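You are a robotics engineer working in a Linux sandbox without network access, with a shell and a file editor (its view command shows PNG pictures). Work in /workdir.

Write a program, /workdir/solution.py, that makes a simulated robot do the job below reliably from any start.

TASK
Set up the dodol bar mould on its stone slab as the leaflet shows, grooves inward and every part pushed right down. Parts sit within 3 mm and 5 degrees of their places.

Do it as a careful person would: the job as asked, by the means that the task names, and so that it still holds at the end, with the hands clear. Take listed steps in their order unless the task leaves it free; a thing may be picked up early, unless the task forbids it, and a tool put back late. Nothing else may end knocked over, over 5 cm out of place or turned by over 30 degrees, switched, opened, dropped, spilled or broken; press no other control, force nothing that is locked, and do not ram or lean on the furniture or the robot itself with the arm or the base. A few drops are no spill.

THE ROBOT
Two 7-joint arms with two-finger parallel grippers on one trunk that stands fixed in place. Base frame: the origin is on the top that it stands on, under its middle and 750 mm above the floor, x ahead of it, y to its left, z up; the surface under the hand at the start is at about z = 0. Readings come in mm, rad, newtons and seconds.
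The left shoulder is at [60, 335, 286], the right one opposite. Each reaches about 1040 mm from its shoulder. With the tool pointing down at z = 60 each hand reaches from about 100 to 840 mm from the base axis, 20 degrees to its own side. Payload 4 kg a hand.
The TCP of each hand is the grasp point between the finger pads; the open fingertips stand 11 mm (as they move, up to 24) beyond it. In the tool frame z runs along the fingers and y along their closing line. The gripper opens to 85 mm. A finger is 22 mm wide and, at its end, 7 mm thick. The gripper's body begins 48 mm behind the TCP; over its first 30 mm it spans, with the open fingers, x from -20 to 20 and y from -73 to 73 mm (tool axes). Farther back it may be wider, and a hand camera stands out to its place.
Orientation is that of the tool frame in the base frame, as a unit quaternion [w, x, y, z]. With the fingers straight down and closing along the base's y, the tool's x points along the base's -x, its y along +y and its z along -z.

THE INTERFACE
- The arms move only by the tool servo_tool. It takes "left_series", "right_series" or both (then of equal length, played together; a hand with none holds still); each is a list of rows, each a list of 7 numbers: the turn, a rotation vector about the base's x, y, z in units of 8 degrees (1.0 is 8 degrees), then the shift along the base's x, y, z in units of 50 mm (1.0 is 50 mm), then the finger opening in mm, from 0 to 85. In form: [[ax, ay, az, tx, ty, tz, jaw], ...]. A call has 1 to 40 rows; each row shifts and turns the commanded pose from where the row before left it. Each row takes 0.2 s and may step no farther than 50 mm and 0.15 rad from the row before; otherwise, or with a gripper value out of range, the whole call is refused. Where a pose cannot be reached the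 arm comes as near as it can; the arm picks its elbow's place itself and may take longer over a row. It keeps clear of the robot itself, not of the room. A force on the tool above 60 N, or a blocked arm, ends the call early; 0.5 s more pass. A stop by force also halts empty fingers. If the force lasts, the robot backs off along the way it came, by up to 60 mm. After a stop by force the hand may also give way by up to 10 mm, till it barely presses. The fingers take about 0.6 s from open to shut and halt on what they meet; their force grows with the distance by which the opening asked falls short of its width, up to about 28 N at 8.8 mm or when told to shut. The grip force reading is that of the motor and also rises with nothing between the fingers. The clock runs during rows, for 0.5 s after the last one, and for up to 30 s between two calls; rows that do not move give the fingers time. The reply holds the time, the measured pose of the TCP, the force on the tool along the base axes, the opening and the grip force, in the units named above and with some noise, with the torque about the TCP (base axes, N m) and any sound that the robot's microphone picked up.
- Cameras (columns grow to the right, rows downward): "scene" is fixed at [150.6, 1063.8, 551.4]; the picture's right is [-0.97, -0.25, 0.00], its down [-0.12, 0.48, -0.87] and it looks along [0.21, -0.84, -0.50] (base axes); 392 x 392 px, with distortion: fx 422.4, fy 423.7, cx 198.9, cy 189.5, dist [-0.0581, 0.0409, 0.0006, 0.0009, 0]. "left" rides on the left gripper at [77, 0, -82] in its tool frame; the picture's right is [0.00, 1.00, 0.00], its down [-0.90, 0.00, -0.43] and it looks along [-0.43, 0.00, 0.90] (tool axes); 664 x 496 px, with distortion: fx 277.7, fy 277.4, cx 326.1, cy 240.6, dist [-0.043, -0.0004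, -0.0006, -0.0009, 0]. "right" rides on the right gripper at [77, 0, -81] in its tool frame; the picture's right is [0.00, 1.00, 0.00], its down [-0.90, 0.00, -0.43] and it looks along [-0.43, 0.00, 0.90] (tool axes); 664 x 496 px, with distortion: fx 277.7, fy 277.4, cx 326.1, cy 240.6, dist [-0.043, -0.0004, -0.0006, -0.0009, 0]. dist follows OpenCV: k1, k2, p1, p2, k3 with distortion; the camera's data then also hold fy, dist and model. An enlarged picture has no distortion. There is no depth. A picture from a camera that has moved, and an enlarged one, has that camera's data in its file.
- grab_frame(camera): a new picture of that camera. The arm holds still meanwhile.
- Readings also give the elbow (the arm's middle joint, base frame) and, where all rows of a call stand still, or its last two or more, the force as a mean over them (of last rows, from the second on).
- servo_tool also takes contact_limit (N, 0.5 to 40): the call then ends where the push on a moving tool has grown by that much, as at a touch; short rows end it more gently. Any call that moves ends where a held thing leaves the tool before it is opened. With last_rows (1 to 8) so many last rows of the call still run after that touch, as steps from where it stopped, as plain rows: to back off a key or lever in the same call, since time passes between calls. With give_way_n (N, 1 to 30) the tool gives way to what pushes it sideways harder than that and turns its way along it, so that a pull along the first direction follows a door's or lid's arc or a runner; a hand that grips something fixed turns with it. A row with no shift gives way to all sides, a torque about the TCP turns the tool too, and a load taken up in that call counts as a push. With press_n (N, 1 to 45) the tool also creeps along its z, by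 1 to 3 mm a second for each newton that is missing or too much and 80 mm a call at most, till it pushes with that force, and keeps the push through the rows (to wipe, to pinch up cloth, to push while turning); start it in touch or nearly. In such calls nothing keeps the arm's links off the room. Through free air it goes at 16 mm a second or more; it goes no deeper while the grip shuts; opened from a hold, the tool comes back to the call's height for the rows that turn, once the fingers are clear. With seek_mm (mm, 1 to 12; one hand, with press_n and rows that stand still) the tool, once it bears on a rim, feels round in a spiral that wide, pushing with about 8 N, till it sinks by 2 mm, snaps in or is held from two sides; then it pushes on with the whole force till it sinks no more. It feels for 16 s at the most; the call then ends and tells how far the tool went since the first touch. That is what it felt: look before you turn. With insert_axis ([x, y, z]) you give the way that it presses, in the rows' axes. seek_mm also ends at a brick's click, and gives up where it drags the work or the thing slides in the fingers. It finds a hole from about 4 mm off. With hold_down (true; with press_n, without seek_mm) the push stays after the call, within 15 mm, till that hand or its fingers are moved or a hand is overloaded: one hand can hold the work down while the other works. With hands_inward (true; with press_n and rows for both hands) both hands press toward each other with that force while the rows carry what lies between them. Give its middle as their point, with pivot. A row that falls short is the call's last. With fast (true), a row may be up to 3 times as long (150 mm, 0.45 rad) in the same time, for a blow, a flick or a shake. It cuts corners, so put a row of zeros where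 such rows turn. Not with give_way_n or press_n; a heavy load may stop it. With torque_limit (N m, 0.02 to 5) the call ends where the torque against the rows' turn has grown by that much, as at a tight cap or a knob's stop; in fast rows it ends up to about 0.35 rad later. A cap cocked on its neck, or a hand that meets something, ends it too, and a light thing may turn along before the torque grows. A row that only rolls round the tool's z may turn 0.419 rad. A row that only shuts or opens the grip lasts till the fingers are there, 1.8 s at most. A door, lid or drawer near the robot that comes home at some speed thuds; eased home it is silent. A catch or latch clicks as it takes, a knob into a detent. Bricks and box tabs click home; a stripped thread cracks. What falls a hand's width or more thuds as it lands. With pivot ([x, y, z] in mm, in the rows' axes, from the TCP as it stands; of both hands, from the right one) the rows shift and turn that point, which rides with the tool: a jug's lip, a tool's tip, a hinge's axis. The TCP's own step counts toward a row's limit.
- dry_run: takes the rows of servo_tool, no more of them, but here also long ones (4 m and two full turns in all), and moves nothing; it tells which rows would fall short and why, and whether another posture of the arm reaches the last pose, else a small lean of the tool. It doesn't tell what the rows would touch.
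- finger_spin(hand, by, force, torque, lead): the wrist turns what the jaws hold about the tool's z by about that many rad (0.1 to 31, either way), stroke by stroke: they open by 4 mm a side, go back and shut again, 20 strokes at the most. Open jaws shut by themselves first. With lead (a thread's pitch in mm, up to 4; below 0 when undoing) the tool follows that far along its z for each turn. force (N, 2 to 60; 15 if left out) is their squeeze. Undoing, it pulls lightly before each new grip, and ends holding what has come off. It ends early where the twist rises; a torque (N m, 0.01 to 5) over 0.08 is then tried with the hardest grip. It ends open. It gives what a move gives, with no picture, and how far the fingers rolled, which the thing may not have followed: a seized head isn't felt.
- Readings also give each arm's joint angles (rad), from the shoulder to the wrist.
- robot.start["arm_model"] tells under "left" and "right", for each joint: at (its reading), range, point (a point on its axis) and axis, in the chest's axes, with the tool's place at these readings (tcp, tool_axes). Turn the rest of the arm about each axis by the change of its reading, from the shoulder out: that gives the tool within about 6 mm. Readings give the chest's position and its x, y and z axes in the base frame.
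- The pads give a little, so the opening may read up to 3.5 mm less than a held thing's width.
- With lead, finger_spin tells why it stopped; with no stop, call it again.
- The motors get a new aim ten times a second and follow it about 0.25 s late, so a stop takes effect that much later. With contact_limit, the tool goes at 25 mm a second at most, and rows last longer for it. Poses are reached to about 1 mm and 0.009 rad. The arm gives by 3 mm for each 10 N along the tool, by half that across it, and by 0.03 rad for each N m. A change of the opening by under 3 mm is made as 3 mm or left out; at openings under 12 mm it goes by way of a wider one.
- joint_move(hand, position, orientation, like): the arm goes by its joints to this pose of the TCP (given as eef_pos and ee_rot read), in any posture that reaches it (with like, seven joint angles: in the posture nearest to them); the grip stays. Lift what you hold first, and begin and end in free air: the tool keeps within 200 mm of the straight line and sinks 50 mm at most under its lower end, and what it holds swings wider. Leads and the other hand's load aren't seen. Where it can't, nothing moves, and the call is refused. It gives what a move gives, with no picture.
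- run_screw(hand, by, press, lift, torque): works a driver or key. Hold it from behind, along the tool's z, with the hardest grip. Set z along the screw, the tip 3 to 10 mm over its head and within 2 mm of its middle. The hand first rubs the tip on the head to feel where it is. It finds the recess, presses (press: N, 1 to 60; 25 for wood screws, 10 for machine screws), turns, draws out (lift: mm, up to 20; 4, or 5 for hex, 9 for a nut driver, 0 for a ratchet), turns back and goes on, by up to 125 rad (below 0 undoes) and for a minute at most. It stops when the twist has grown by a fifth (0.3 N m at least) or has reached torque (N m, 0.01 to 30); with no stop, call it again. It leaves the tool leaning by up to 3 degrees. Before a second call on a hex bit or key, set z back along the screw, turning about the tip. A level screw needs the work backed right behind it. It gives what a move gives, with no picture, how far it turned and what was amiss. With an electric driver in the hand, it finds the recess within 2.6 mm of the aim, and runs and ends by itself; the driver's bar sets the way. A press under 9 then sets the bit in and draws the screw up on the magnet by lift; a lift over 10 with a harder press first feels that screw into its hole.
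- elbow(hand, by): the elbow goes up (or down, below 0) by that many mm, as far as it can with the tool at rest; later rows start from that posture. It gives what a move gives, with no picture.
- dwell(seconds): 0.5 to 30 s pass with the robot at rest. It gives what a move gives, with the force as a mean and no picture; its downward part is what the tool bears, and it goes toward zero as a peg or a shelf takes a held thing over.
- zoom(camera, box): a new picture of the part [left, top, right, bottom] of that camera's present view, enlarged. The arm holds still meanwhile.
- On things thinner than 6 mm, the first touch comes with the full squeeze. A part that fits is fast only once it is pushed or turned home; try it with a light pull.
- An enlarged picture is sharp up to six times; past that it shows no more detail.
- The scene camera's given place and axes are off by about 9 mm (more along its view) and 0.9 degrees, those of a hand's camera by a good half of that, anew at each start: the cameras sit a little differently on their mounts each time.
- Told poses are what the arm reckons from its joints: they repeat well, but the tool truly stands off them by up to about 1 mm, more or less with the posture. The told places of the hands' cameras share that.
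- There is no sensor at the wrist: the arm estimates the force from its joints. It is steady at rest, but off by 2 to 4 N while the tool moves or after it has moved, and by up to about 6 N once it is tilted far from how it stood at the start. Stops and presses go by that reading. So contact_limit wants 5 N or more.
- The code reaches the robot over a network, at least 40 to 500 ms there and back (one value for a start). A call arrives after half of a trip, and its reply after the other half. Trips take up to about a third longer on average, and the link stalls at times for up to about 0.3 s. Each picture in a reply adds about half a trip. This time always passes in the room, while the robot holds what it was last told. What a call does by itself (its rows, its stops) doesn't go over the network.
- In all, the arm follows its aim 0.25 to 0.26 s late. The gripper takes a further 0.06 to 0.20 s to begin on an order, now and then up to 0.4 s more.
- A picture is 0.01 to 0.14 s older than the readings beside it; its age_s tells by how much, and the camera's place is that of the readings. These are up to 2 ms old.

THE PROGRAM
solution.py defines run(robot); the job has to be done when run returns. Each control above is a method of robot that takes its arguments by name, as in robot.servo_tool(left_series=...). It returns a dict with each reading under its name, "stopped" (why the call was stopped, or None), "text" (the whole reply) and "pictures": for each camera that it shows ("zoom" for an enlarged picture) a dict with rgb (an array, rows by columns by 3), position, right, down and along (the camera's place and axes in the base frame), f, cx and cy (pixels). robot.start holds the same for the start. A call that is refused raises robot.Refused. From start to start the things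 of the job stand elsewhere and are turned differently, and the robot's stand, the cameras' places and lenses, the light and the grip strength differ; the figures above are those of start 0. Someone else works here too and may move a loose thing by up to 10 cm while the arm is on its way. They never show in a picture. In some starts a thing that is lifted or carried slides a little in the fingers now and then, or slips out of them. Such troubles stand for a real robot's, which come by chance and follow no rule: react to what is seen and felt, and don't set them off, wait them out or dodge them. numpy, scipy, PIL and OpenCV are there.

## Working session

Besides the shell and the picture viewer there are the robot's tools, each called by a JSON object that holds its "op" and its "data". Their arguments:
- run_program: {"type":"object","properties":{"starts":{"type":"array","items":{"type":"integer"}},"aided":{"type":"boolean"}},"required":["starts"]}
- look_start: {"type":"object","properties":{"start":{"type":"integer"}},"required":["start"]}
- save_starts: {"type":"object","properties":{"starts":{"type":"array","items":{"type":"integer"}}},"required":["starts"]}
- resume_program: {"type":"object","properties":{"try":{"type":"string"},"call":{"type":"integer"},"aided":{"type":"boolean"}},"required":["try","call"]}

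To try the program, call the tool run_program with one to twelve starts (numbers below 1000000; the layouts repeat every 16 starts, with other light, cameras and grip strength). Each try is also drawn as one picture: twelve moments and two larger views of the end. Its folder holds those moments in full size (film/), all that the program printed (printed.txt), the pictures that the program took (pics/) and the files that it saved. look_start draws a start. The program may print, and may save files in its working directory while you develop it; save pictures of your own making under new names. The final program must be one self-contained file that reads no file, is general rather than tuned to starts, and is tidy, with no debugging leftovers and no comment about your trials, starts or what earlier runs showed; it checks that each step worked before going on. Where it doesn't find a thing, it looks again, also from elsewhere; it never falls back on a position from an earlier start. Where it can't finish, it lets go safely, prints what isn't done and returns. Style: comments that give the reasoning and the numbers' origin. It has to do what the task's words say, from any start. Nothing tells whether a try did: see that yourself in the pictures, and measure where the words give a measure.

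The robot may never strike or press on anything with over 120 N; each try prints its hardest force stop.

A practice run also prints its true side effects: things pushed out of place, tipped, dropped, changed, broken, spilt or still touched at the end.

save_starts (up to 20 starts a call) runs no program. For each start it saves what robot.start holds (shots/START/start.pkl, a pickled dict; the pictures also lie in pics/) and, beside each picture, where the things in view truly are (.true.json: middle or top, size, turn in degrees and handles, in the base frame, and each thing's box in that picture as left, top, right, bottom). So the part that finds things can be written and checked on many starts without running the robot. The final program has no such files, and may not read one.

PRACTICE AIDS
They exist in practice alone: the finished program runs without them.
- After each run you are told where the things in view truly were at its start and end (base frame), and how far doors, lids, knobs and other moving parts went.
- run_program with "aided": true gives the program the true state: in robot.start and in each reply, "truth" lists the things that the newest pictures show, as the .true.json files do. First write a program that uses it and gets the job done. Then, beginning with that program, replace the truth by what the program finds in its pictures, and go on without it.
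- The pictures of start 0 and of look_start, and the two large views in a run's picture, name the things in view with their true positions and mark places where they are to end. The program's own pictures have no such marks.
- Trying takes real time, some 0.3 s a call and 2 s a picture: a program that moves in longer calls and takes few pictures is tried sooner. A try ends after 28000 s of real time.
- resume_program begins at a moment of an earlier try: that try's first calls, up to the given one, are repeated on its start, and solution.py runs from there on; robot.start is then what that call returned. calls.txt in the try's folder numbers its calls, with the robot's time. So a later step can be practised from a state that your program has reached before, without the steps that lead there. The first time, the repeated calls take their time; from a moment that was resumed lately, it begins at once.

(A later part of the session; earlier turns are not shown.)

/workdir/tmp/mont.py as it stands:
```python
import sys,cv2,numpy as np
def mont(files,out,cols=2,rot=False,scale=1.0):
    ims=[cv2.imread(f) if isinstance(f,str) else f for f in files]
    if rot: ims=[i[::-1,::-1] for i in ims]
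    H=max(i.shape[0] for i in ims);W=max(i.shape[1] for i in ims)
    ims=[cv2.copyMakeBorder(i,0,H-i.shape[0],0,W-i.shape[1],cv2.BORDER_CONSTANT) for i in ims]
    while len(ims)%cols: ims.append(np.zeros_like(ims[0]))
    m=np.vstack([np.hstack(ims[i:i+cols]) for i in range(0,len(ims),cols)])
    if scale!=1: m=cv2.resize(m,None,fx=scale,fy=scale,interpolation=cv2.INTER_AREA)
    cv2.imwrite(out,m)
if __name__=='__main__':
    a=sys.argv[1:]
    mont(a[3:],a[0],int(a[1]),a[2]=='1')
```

{"op": "run_program", "data": {"starts": [125,126,127,128,129,130,131,132,133,134,135,136]}}

```text
start 125: the program ran to its end; ended at 605 s after 287 calls; force stops 0; side effects: none; picture: runs/024_start125/film.png
truly, at the start (base frame, mm): stone mould slab middle [368.0, -11.0, 26.0], turned -88.0 degrees; grooved side rail middle [107.0, 146.0, 21.0], turned 153.0 degrees; grooved side rail middle [303.0, 298.0, 29.0], turned -95.0 degrees; end board middle [472.0, -400.0, 29.0], turned 167.0 degrees; end board middle [467.0, -263.0, 29.0], turned -168.0 degrees; mould divider middle [242.0, -330.0, 34.0], turned -86.0 degrees; mould divider middle [297.0, -326.0, 34.0], turned -86.0 degrees; mould divider middle [352.0, -322.0, 34.0], turned -86.0 degrees; tie clip middle [382.0, 313.0, 27.0], turned -112.0 degrees; tie clip middle [466.0, 285.0, 27.0], turned -98.0 degrees; bar mould leaflet middle [632.0, -42.0, 133.0], turned -91.0 degrees; bar mould parts board middle [333.0, 296.0, 11.0], turned -95.0 degrees; bar mould parts board middle [352.0, -322.0, 10.0], turned -86.0 degrees
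truly, at the end (base frame, mm): stone mould slab middle [368.0, -11.0, 26.0], turned -88.0 degrees; grooved side rail middle [314.0, -12.0, 48.0], turned 92.0 degrees; grooved side rail middle [424.0, -9.0, 48.0], turned -88.0 degrees; end board middle [367.0, 71.0, 48.0], turned -178.0 degrees; end board middle [371.0, -92.0, 48.0], turned 2.0 degrees; mould divider middle [370.0, -50.0, 53.0], turned 2.0 degrees; mould divider middle [369.0, -10.0, 53.0], turned 2.0 degrees; mould divider middle [368.0, 29.0, 53.0], turned 2.0 degrees; tie clip middle [372.0, -116.0, 74.0], turned -178.0 degrees; tie clip middle [366.0, 94.0, 74.0], turned -178.0 degrees; bar mould parts board middle [352.0, -322.0, 10.0], turned -86.0 degrees; bar mould parts board middle [333.0, 296.0, 11.0], turned -95.0 degrees
The mould is set up.

start 126: the program ran to its end; ended at 651 s after 305 calls; force stops 0; side effects: none; picture: runs/024_start126/film.png
truly, at the start (base frame, mm): stone mould slab middle [304.0, -11.0, 26.0], turned 94.0 degrees; grooved side rail middle [244.0, 287.0, 29.0], turned -83.0 degrees; grooved side rail middle [328.0, 311.0, 29.0], turned 114.0 degrees; end board middle [329.0, -332.0, 29.0], turned -92.0 degrees; end board middle [472.0, -351.0, 29.0], turned -91.0 degrees; mould divider middle [242.0, -345.0, 34.0], turned -91.0 degrees; mould divider middle [297.0, -347.0, 34.0], turned -91.0 degrees; mould divider middle [352.0, -348.0, 34.0], turned -91.0 degrees; tie clip middle [403.0, 305.0, 27.0], turned -83.0 degrees; tie clip middle [467.0, 312.0, 27.0], turned -83.0 degrees; bar mould leaflet middle [637.0, -3.0, 133.0], turned -90.0 degrees; bar mould parts board middle [352.0, -348.0, 10.0], turned -91.0 degrees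; bar mould parts board middle [348.0, 299.0, 11.0], turned -83.0 degrees
truly, at the end (base frame, mm): stone mould slab middle [304.0, -11.0, 26.0], turned 94.0 degrees; grooved side rail middle [249.0, -14.0, 48.0], turned 94.0 degrees; grooved side rail middle [359.0, -6.0, 48.0], turned -86.0 degrees; end board middle [310.0, -92.0, 48.0], turned 4.0 degrees; end board middle [299.0, 72.0, 48.0], turned -176.0 degrees; mould divider middle [307.0, -49.0, 53.0], turned 4.0 degrees; mould divider middle [304.0, -10.0, 53.0], turned -176.0 degrees; mould divider middle [301.0, 29.0, 53.0], turned -176.0 degrees; tie clip middle [311.0, -115.0, 74.0], turned 4.0 degrees; tie clip middle [298.0, 95.0, 74.0], turned 4.0 degrees; bar mould parts board middle [348.0, 299.0, 11.0], turned -83.0 degrees; bar mould parts board middle [352.0, -348.0, 10.0], turned -91.0 degrees
The mould is set up.

start 127: the program ran to its end; ended at 745 s after 283 calls; force stops 0; side effects: none; picture: runs/024_start127/film.png
truly, at the start (base frame, mm): stone mould slab middle [336.0, 94.0, 26.0], turned -97.0 degrees; grooved side rail middle [190.0, 518.0, 28.0], turned -126.0 degrees; grooved side rail middle [317.0, 397.0, 29.0], turned -94.0 degrees; end board middle [405.0, -212.0, 29.0], turned -90.0 degrees; end board middle [395.0, -303.0, 29.0], turned 14.0 degrees; mould divider middle [235.0, -212.0, 34.0], turned -90.0 degrees; mould divider middle [290.0, -212.0, 34.0], turned -90.0 degrees; mould divider middle [345.0, -212.0, 34.0], turned -90.0 degrees; tie clip middle [406.0, 487.0, 22.0], turned 83.0 degrees; tie clip middle [364.0, 442.0, 25.0], turned 88.0 degrees; bar mould parts board middle [347.0, 395.0, 11.0], turned -94.0 degrees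; bar mould leaflet middle [627.0, 113.0, 133.0], turned -91.0 degrees; bar mould parts board middle [345.0, -212.0, 10.0], turned -90.0 degrees
truly, at the end (base frame, mm): stone mould slab middle [336.0, 94.0, 26.0], turned -97.0 degrees; grooved side rail middle [281.0, 101.0, 48.0], turned 83.0 degrees; grooved side rail middle [391.0, 88.0, 48.0], turned -97.0 degrees; end board middle [326.0, 14.0, 48.0], turned 173.0 degrees; end board middle [347.0, 176.0, 48.0], turned -7.0 degrees; mould divider middle [332.0, 56.0, 53.0], turned -7.0 degrees; mould divider middle [336.0, 95.0, 53.0], turned 173.0 degrees; mould divider middle [341.0, 134.0, 53.0], turned 173.0 degrees; tie clip middle [323.0, -10.0, 74.0], turned -7.0 degrees; tie clip middle [349.0, 198.0, 74.0], turned -7.0 degrees; bar mould parts board middle [347.0, 395.0, 11.0], turned -94.0 degrees; bar mould parts board middle [345.0, -212.0, 10.0], turned -90.0 degrees
The mould is set up.

start 128: the program ran to its end; ended at 743 s after 323 calls; force stops 0; side effects: none; picture: runs/024_start128/film.png
truly, at the start (base frame, mm): stone mould slab middle [402.0, 192.0, 26.0], turned -94.0 degrees; grooved side rail middle [162.0, 503.0, 27.0], turned 127.0 degrees; grooved side rail middle [529.0, 462.0, 17.0], turned 88.0 degrees; end board middle [404.0, -130.0, 29.0], turned -99.0 degrees; end board middle [532.0, -165.0, 6.0], turned 98.0 degrees; mould divider middle [236.0, -105.0, 34.0], turned -99.0 degrees; mould divider middle [290.0, -113.0, 34.0], turned -99.0 degrees; mould divider middle [345.0, -121.0, 34.0], turned -99.0 degrees; tie clip middle [294.0, 541.0, 25.0], turned 105.0 degrees; tie clip middle [383.0, 464.0, 27.0], turned -66.0 degrees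; bar mould parts board middle [345.0, -121.0, 10.0], turned -99.0 degrees; bar mould parts board middle [345.0, 487.0, 11.0], turned -90.0 degrees; bar mould leaflet middle [637.0, 269.0, 133.0], turned -92.0 degrees
truly, at the end (base frame, mm): stone mould slab middle [402.0, 192.0, 26.0], turned -94.0 degrees; grooved side rail middle [457.0, 188.0, 48.0], turned -94.0 degrees; grooved side rail middle [347.0, 196.0, 48.0], turned -94.0 degrees; end board middle [409.0, 274.0, 48.0], turned 176.0 degrees; end board middle [396.0, 110.0, 48.0], turned -4.0 degrees; mould divider middle [400.0, 154.0, 53.0], turned 176.0 degrees; mould divider middle [403.0, 193.0, 53.0], turned 176.0 degrees; mould divider middle [406.0, 231.0, 53.0], turned 176.0 degrees; tie clip middle [411.0, 297.0, 74.0], turned -4.0 degrees; tie clip middle [395.0, 87.0, 74.0], turned -4.0 degrees; bar mould parts board middle [345.0, 487.0, 11.0], turned -90.0 degrees; bar mould parts board middle [345.0, -121.0, 10.0], turned -99.0 degrees; bar mould leaflet middle [637.0, 269.0, 133.0], turned -92.0 degrees
The mould is set up.

start 129: the program ran to its end; ended at 670 s after 336 calls; force stops 0; side effects: none; picture: runs/024_start129/film.png
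truly, at the start (base frame, mm): stone mould slab middle [396.0, -56.0, 26.0], turned -92.0 degrees; grooved side rail middle [238.0, 316.0, 29.0], turned 80.0 degrees; grooved side rail middle [312.0, 216.0, 29.0], turned -101.0 degrees; end board middle [367.0, -437.0, 29.0], turned -5.0 degrees; end board middle [453.0, -300.0, 29.0], turned -4.0 degrees; mould divider middle [240.0, -364.0, 34.0], turned -89.0 degrees; mould divider middle [295.0, -363.0, 34.0], turned -89.0 degrees; mould divider middle [350.0, -362.0, 34.0], turned -89.0 degrees; tie clip middle [370.0, 235.0, 27.0], turned -91.0 degrees; tie clip middle [442.0, 263.0, 27.0], turned -117.0 degrees; bar mould leaflet middle [625.0, 2.0, 133.0], turned -89.0 degrees; bar mould parts board middle [350.0, -362.0, 10.0], turned -89.0 degrees; bar mould parts board middle [315.0, 236.0, 11.0], turned -91.0 degrees
truly, at the end (base frame, mm): stone mould slab middle [396.0, -56.0, 26.0], turned -92.0 degrees; grooved side rail middle [341.0, -54.0, 48.0], turned 88.0 degrees; grooved side rail middle [451.0, -58.0, 48.0], turned -92.0 degrees; end board middle [393.0, -138.0, 48.0], turned -3.0 degrees; end board middle [400.0, 26.0, 48.0], turned -3.0 degrees; mould divider middle [394.0, -95.0, 53.0], turned -2.0 degrees; mould divider middle [398.0, -17.0, 53.0], turned -2.0 degrees; mould divider middle [396.0, -55.0, 53.0], turned -2.0 degrees; tie clip middle [401.0, 49.0, 74.0], turned 178.0 degrees; tie clip middle [392.0, -161.0, 74.0], turned 178.0 degrees; bar mould parts board middle [350.0, -362.0, 10.0], turned -89.0 degrees; bar mould parts board middle [315.0, 236.0, 11.0], turned -91.0 degrees; bar mould leaflet middle [625.0, 2.0, 133.0], turned -89.0 degrees
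Mishap: the clip slipped out of the fingers.
The mould is set up.

start 130: the program ran to its end; ended at 695 s after 332 calls; force stops 0; side effects: none; picture: runs/024_start130/film.png
truly, at the start (base frame, mm): stone mould slab middle [292.0, -47.0, 26.0], turned 14.0 degrees; grooved side rail middle [238.0, 324.0, 29.0], turned -105.0 degrees; grooved side rail middle [291.0, 338.0, 29.0], turned -100.0 degrees; end board middle [425.0, -407.0, 29.0], turned 162.0 degrees; end board middle [466.0, -247.0, 29.0], turned 134.0 degrees; mould divider middle [235.0, -312.0, 34.0], turned -90.0 degrees; mould divider middle [290.0, -312.0, 34.0], turned -90.0 degrees; mould divider middle [345.0, -312.0, 34.0], turned -90.0 degrees; tie clip middle [392.0, 369.0, 27.0], turned -88.0 degrees; tie clip middle [389.0, 258.0, 25.0], turned -177.0 degrees; bar mould parts board middle [320.0, 332.0, 11.0], turned -100.0 degrees; bar mould parts board middle [345.0, -312.0, 10.0], turned -90.0 degrees; bar mould leaflet middle [625.0, 22.0, 133.0], turned -90.0 degrees
truly, at the end (base frame, mm): stone mould slab middle [292.0, -47.0, 26.0], turned 14.0 degrees; grooved side rail middle [279.0, 7.0, 48.0], turned 14.0 degrees; grooved side rail middle [306.0, -100.0, 48.0], turned -166.0 degrees; end board middle [372.0, -27.0, 48.0], turned 104.0 degrees; end board middle [213.0, -66.0, 48.0], turned 104.0 degrees; mould divider middle [255.0, -56.0, 53.0], turned -76.0 degrees; mould divider middle [293.0, -46.0, 53.0], turned -76.0 degrees; mould divider middle [331.0, -38.0, 53.0], turned 104.0 degrees; tie clip middle [191.0, -72.0, 74.0], turned -76.0 degrees; tie clip middle [395.0, -22.0, 74.0], turned 104.0 degrees; bar mould parts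 board middle [320.0, 332.0, 11.0], turned -100.0 degrees; bar mould parts board middle [344.0, -312.0, 10.0], turned -91.0 degrees; bar mould leaflet middle [625.0, 22.0, 133.0], turned -90.0 degrees
Mishap: the divider slipped out of the fingers.
The mould is set up.

start 131: the program ran to its end; ended at 678 s after 287 calls; force stops 0; side effects: none; picture: runs/024_start131/film.png
truly, at the start (base frame, mm): stone mould slab middle [377.0, -219.0, 26.0], turned 5.0 degrees; grooved side rail middle [133.0, 131.0, 26.0], turned 118.0 degrees; grooved side rail middle [312.0, 114.0, 29.0], turned -99.0 degrees; end board middle [315.0, -448.0, 29.0], turned 174.0 degrees; end board middle [482.0, -556.0, 29.0], turned -90.0 degrees; mould divider middle [252.0, -555.0, 34.0], turned -90.0 degrees; mould divider middle [307.0, -555.0, 34.0], turned -90.0 degrees; mould divider middle [362.0, -556.0, 34.0], turned -90.0 degrees; tie clip middle [412.0, 169.0, 25.0], turned -1.0 degrees; tie clip middle [468.0, 11.0, 25.0], turned -110.0 degrees; bar mould parts board middle [362.0, -556.0, 10.0], turned -90.0 degrees; bar mould parts board middle [342.0, 109.0, 11.0], turned -99.0 degrees; bar mould leaflet middle [630.0, -213.0, 133.0], turned -90.0 degrees
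truly, at the end (base frame, mm): stone mould slab middle [377.0, -219.0, 26.0], turned 5.0 degrees; grooved side rail middle [372.0, -165.0, 48.0], turned 5.0 degrees; grooved side rail middle [382.0, -274.0, 48.0], turned -174.0 degrees; end board middle [458.0, -212.0, 48.0], turned 95.0 degrees; end board middle [295.0, -227.0, 48.0], turned 96.0 degrees; mould divider middle [339.0, -223.0, 53.0], turned 95.0 degrees; mould divider middle [377.0, -220.0, 53.0], turned 95.0 degrees; mould divider middle [416.0, -216.0, 53.0], turned 95.0 degrees; tie clip middle [482.0, -210.0, 74.0], turned -85.0 degrees; tie clip middle [273.0, -229.0, 74.0], turned 96.0 degrees; bar mould parts board middle [362.0, -556.0, 10.0], turned -90.0 degrees; bar mould parts board middle [342.0, 109.0, 11.0], turned -99.0 degrees
The mould is set up.

start 132: the program ran to its end; ended at 585 s after 281 calls; force stops 0; side effects: none; picture: runs/024_start132/film.png
truly, at the start (base frame, mm): stone mould slab middle [381.0, -1.0, 26.0], turned -85.0 degrees; grooved side rail middle [202.0, 379.0, 29.0], turned 105.0 degrees; grooved side rail middle [328.0, 312.0, 29.0], turned -88.0 degrees; end board middle [305.0, -191.0, 29.0], turned 164.0 degrees; end board middle [510.0, -271.0, 21.0], turned -88.0 degrees; mould divider middle [235.0, -312.0, 34.0], turned -90.0 degrees; mould divider middle [290.0, -312.0, 34.0], turned -90.0 degrees; mould divider middle [345.0, -312.0, 34.0], turned -90.0 degrees; tie clip middle [385.0, 311.0, 27.0], turned -94.0 degrees; tie clip middle [481.0, 294.0, 25.0], turned 18.0 degrees; bar mould leaflet middle [641.0, -40.0, 133.0], turned -90.0 degrees; bar mould parts board middle [345.0, -312.0, 10.0], turned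 -90.0 degrees; bar mould parts board middle [330.0, 316.0, 11.0], turned -94.0 degrees
truly, at the end (base frame, mm): stone mould slab middle [381.0, -1.0, 26.0], turned -85.0 degrees; grooved side rail middle [325.0, -5.0, 48.0], turned 95.0 degrees; grooved side rail middle [435.0, 4.0, 48.0], turned -85.0 degrees; end board middle [374.0, 82.0, 48.0], turned -175.0 degrees; end board middle [387.0, -82.0, 48.0], turned 5.0 degrees; mould divider middle [383.0, -39.0, 53.0], turned 5.0 degrees; mould divider middle [381.0, 0.0, 53.0], turned 5.0 degrees; mould divider middle [377.0, 39.0, 53.0], turned -175.0 degrees; tie clip middle [372.0, 104.0, 74.0], turned -175.0 degrees; tie clip middle [389.0, -105.0, 74.0], turned 5.0 degrees; bar mould parts board middle [330.0, 316.0, 11.0], turned -94.0 degrees; bar mould parts board middle [345.0, -312.0, 10.0], turned -90.0 degrees
The mould is set up.

start 133: the program ran to its end; ended at 845 s after 361 calls; force stops 0; side effects: none; picture: runs/024_start133/film.png
truly, at the start (base frame, mm): stone mould slab middle [296.0, -59.0, 26.0], turned -98.0 degrees; grooved side rail middle [101.0, 235.0, 27.0], turned -171.0 degrees; grooved side rail middle [268.0, 259.0, 29.0], turned -93.0 degrees; end board middle [371.0, -369.0, 29.0], turned -90.0 degrees; end board middle [403.0, -312.0, 29.0], turned -93.0 degrees; mould divider middle [201.0, -369.0, 34.0], turned -90.0 degrees; mould divider middle [256.0, -369.0, 34.0], turned -90.0 degrees; mould divider middle [311.0, -369.0, 34.0], turned -90.0 degrees; tie clip middle [353.0, 254.0, 27.0], turned -93.0 degrees; tie clip middle [456.0, 332.0, 21.0], turned -3.0 degrees; bar mould leaflet middle [588.0, -48.0, 133.0], turned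 -88.0 degrees; bar mould parts board middle [298.0, 257.0, 11.0], turned -93.0 degrees; bar mould parts board middle [311.0, -369.0, 10.0], turned -90.0 degrees
truly, at the end (base frame, mm): stone mould slab middle [296.0, -59.0, 26.0], turned -98.0 degrees; grooved side rail middle [242.0, -52.0, 48.0], turned 82.0 degrees; grooved side rail middle [351.0, -66.0, 48.0], turned -98.0 degrees; end board middle [286.0, -140.0, 48.0], turned -7.0 degrees; end board middle [307.0, 23.0, 48.0], turned 173.0 degrees; mould divider middle [292.0, -97.0, 53.0], turned -7.0 degrees; mould divider middle [297.0, -59.0, 53.0], turned 173.0 degrees; mould divider middle [301.0, -20.0, 53.0], turned 173.0 degrees; tie clip middle [310.0, 46.0, 74.0], turned 172.0 degrees; tie clip middle [283.0, -163.0, 74.0], turned -7.0 degrees; bar mould parts board middle [311.0, -369.0, 10.0], turned -90.0 degrees; bar mould parts board middle [298.0, 257.0, 11.0], turned -93.0 degrees
Mishap: the left arm was stopped on its way: stopped (left hand): the held thing left the tool; the commanded pose is now the measured one.
The mould is set up.

start 134: the program ran to its end; ended at 700 s after 283 calls; force stops 0; side effects: none; picture: runs/024_start134/film.png
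truly, at the start (base frame, mm): stone mould slab middle [358.0, -240.0, 26.0], turned -173.0 degrees; grooved side rail middle [143.0, 87.0, 26.0], turned -128.0 degrees; grooved side rail middle [329.0, 106.0, 29.0], turned 87.0 degrees; end board middle [384.0, -623.0, 29.0], turned 150.0 degrees; end board middle [468.0, -530.0, 29.0], turned -94.0 degrees; mould divider middle [238.0, -515.0, 34.0], turned -94.0 degrees; mould divider middle [293.0, -518.0, 34.0], turned -94.0 degrees; mould divider middle [348.0, -522.0, 34.0], turned -94.0 degrees; tie clip middle [390.0, 157.0, 27.0], turned -78.0 degrees; tie clip middle [493.0, 192.0, 21.0], turned 119.0 degrees; bar mould parts board middle [348.0, -522.0, 10.0], turned -94.0 degrees; bar mould leaflet middle [635.0, -224.0, 133.0], turned -89.0 degrees; bar mould parts board middle [337.0, 146.0, 11.0], turned -78.0 degrees
truly, at the end (base frame, mm): stone mould slab middle [358.0, -240.0, 26.0], turned -173.0 degrees; grooved side rail middle [365.0, -295.0, 48.0], turned -173.0 degrees; grooved side rail middle [352.0, -185.0, 48.0], turned 7.0 degrees; end board middle [440.0, -230.0, 48.0], turned 97.0 degrees; end board middle [277.0, -250.0, 48.0], turned 97.0 degrees; mould divider middle [320.0, -245.0, 53.0], turned 97.0 degrees; mould divider middle [358.0, -240.0, 53.0], turned 97.0 degrees; mould divider middle [397.0, -235.0, 53.0], turned 97.0 degrees; tie clip middle [254.0, -253.0, 74.0], turned -83.0 degrees; tie clip middle [462.0, -228.0, 74.0], turned 97.0 degrees; bar mould parts board middle [348.0, -522.0, 10.0], turned -94.0 degrees; bar mould parts board middle [337.0, 146.0, 11.0], turned -78.0 degrees
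The mould is set up.

start 135: the program ran to its end; ended at 598 s after 288 calls; force stops 0; side effects: none; picture: runs/024_start135/film.png
truly, at the start (base frame, mm): stone mould slab middle [378.0, -105.0, 26.0], turned -92.0 degrees; grooved side rail middle [155.0, 140.0, 27.0], turned -119.0 degrees; grooved side rail middle [300.0, 229.0, 29.0], turned -88.0 degrees; end board middle [414.0, -530.0, 29.0], turned -95.0 degrees; end board middle [453.0, -377.0, 29.0], turned -103.0 degrees; mould divider middle [236.0, -449.0, 34.0], turned -89.0 degrees; mould divider middle [291.0, -448.0, 34.0], turned -89.0 degrees; mould divider middle [346.0, -447.0, 34.0], turned -89.0 degrees; tie clip middle [444.0, 170.0, 21.0], turned 20.0 degrees; tie clip middle [476.0, 254.0, 25.0], turned 160.0 degrees; bar mould leaflet middle [639.0, -154.0, 133.0], turned -91.0 degrees; bar mould parts board middle [346.0, -447.0, 10.0], turned -89.0 degrees; bar mould parts board middle [330.0, 230.0, 11.0], turned -88.0 degrees
truly, at the end (base frame, mm): stone mould slab middle [378.0, -105.0, 26.0], turned -92.0 degrees; grooved side rail middle [324.0, -104.0, 48.0], turned 88.0 degrees; grooved side rail middle [434.0, -108.0, 48.0], turned -92.0 degrees; end board middle [376.0, -188.0, 48.0], turned 178.0 degrees; end board middle [382.0, -24.0, 48.0], turned 178.0 degrees; mould divider middle [377.0, -145.0, 53.0], turned -2.0 degrees; mould divider middle [381.0, -67.0, 53.0], turned -2.0 degrees; mould divider middle [379.0, -106.0, 53.0], turned -2.0 degrees; tie clip middle [375.0, -211.0, 74.0], turned -2.0 degrees; tie clip middle [383.0, -1.0, 74.0], turned 178.0 degrees; bar mould parts board middle [346.0, -447.0, 10.0],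 turned -89.0 degrees; bar mould parts board middle [330.0, 230.0, 11.0], turned -88.0 degrees
The mould is set up.

start 136: the program ran to its end; ended at 872 s after 397 calls; force stops 0; side effects: none; picture: runs/024_start136/film.png
truly, at the start (base frame, mm): stone mould slab middle [300.0, -66.0, 26.0], turned 9.0 degrees; grooved side rail middle [202.0, 243.0, 29.0], turned 80.0 degrees; grooved side rail middle [290.0, 270.0, 29.0], turned -92.0 degrees; end board middle [388.0, -336.0, 29.0], turned 74.0 degrees; end board middle [330.0, -279.0, 29.0], turned -112.0 degrees; mould divider middle [239.0, -399.0, 34.0], turned -93.0 degrees; mould divider middle [294.0, -402.0, 34.0], turned -93.0 degrees; mould divider middle [348.0, -404.0, 34.0], turned -93.0 degrees; tie clip middle [361.0, 282.0, 27.0], turned -98.0 degrees; tie clip middle [449.0, 267.0, 26.0], turned -19.0 degrees; bar mould leaflet middle [626.0, -13.0, 133.0], turned -88.0 degrees; bar mould parts board middle [307.0, 290.0, 11.0], turned -98.0 degrees; bar mould parts board middle [348.0, -404.0, 10.0], turned -93.0 degrees
truly, at the end (base frame, mm): stone mould slab middle [300.0, -66.0, 26.0], turned 9.0 degrees; grooved side rail middle [292.0, -11.0, 48.0], turned 9.0 degrees; grooved side rail middle [309.0, -120.0, 48.0], turned 9.0 degrees; end board middle [220.0, -79.0, 48.0], turned -81.0 degrees; end board middle [381.0, -52.0, 48.0], turned 99.0 degrees; mould divider middle [262.0, -72.0, 53.0], turned 99.0 degrees; mould divider middle [339.0, -58.0, 53.0], turned 99.0 degrees; mould divider middle [300.0, -65.0, 53.0], turned 99.0 degrees; tie clip middle [197.0, -83.0, 74.0], turned 99.0 degrees; tie clip middle [404.0, -49.0, 74.0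], turned -81.0 degrees; bar mould parts board middle [348.0, -404.0, 10.0], turned -93.0 degrees; bar mould parts board middle [307.0, 290.0, 11.0], turned -98.0 degrees; bar mould leaflet middle [626.0, -13.0, 133.0], turned -88.0 degrees
Mishap: the rail slipped out of the fingers.
Mishap: the divider slipped out of the fingers.
The mould is set up.
```

View /workdir/runs/024_start136/film.png

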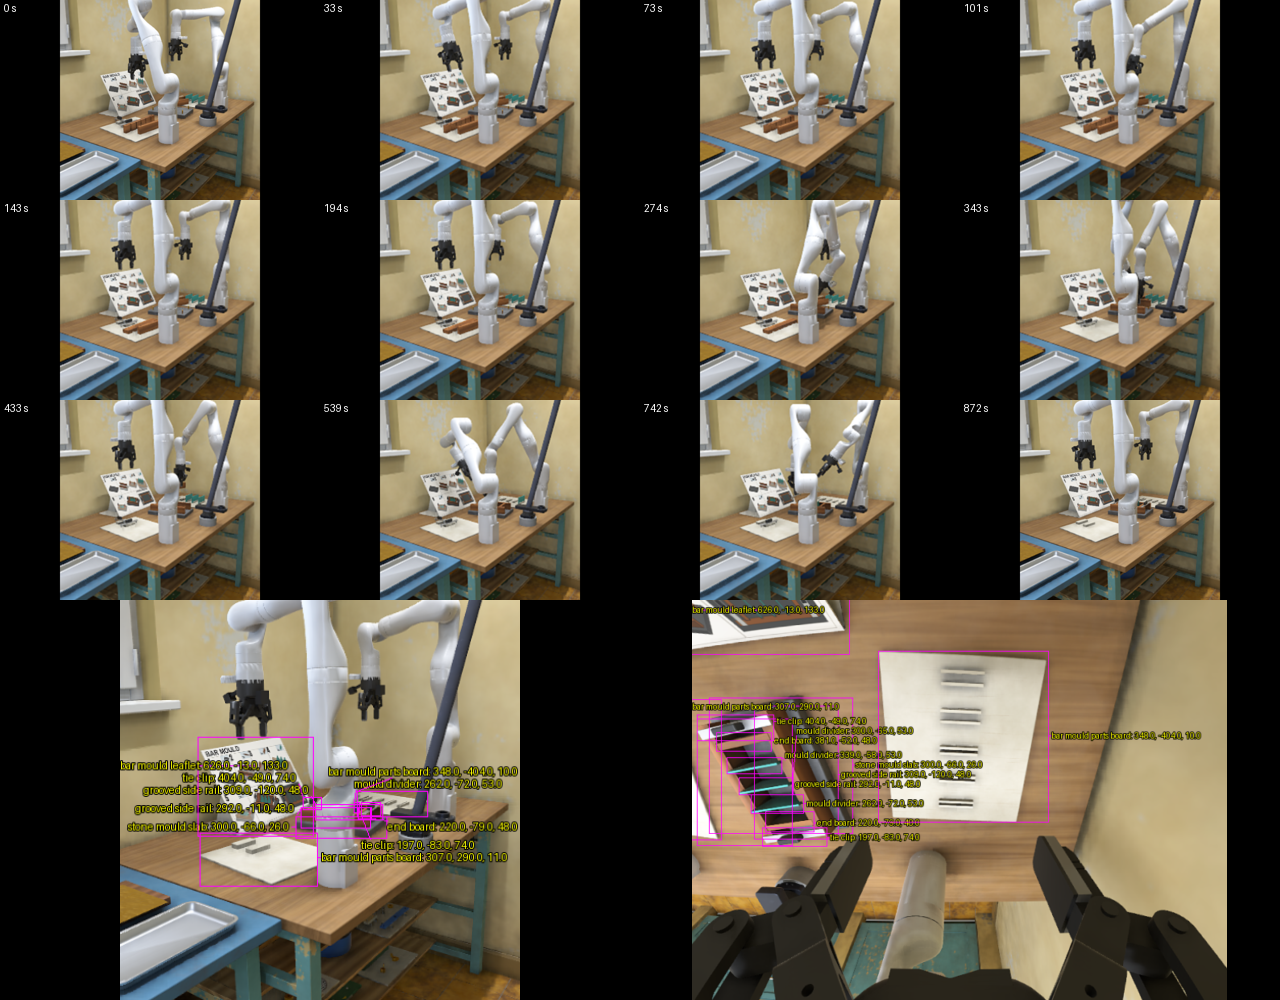

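```bash
cd /workdir; ls runs/024_start128/ runs/024_start128/film; ls runs/024_start128/pics | tail -14; ls runs/024_start136/pics | tail -14
```

```text
runs/024_start128/:
calls.txt
film
film.png
pics
printed.txt
solution.py

runs/024_start128/film:
00_0s.png
01_26s.png
02_58s.png
03_86s.png
04_129s.png
05_171s.png
06_229s.png
07_296s.png
08_374s.png
09_467s.png
10_628s.png
11_743s.png
351_zoom.json
351_zoom.png
356_left.json
356_left.png
358_left.json
358_left.png
360_left.json
360_left.png
363_right.json
363_right.png
365_right.json
365_right.png
367_right.json
367_right.png
428_zoom.json
428_zoom.png
433_left.json
433_left.png
435_left.json
435_left.png
437_left.json
437_left.png
440_right.json
440_right.png
442_right.json
442_right.png
444_right.json
444_right.png
```

```bash
cd /workdir; python tmp/mont.py tmp/m.png 2 0 runs/024_start128/pics/356_left.png runs/024_start128/pics/351_zoom.png runs/024_start136/pics/433_left.png runs/024_start136/pics/428_zoom.png
```

```text
(no output)
```

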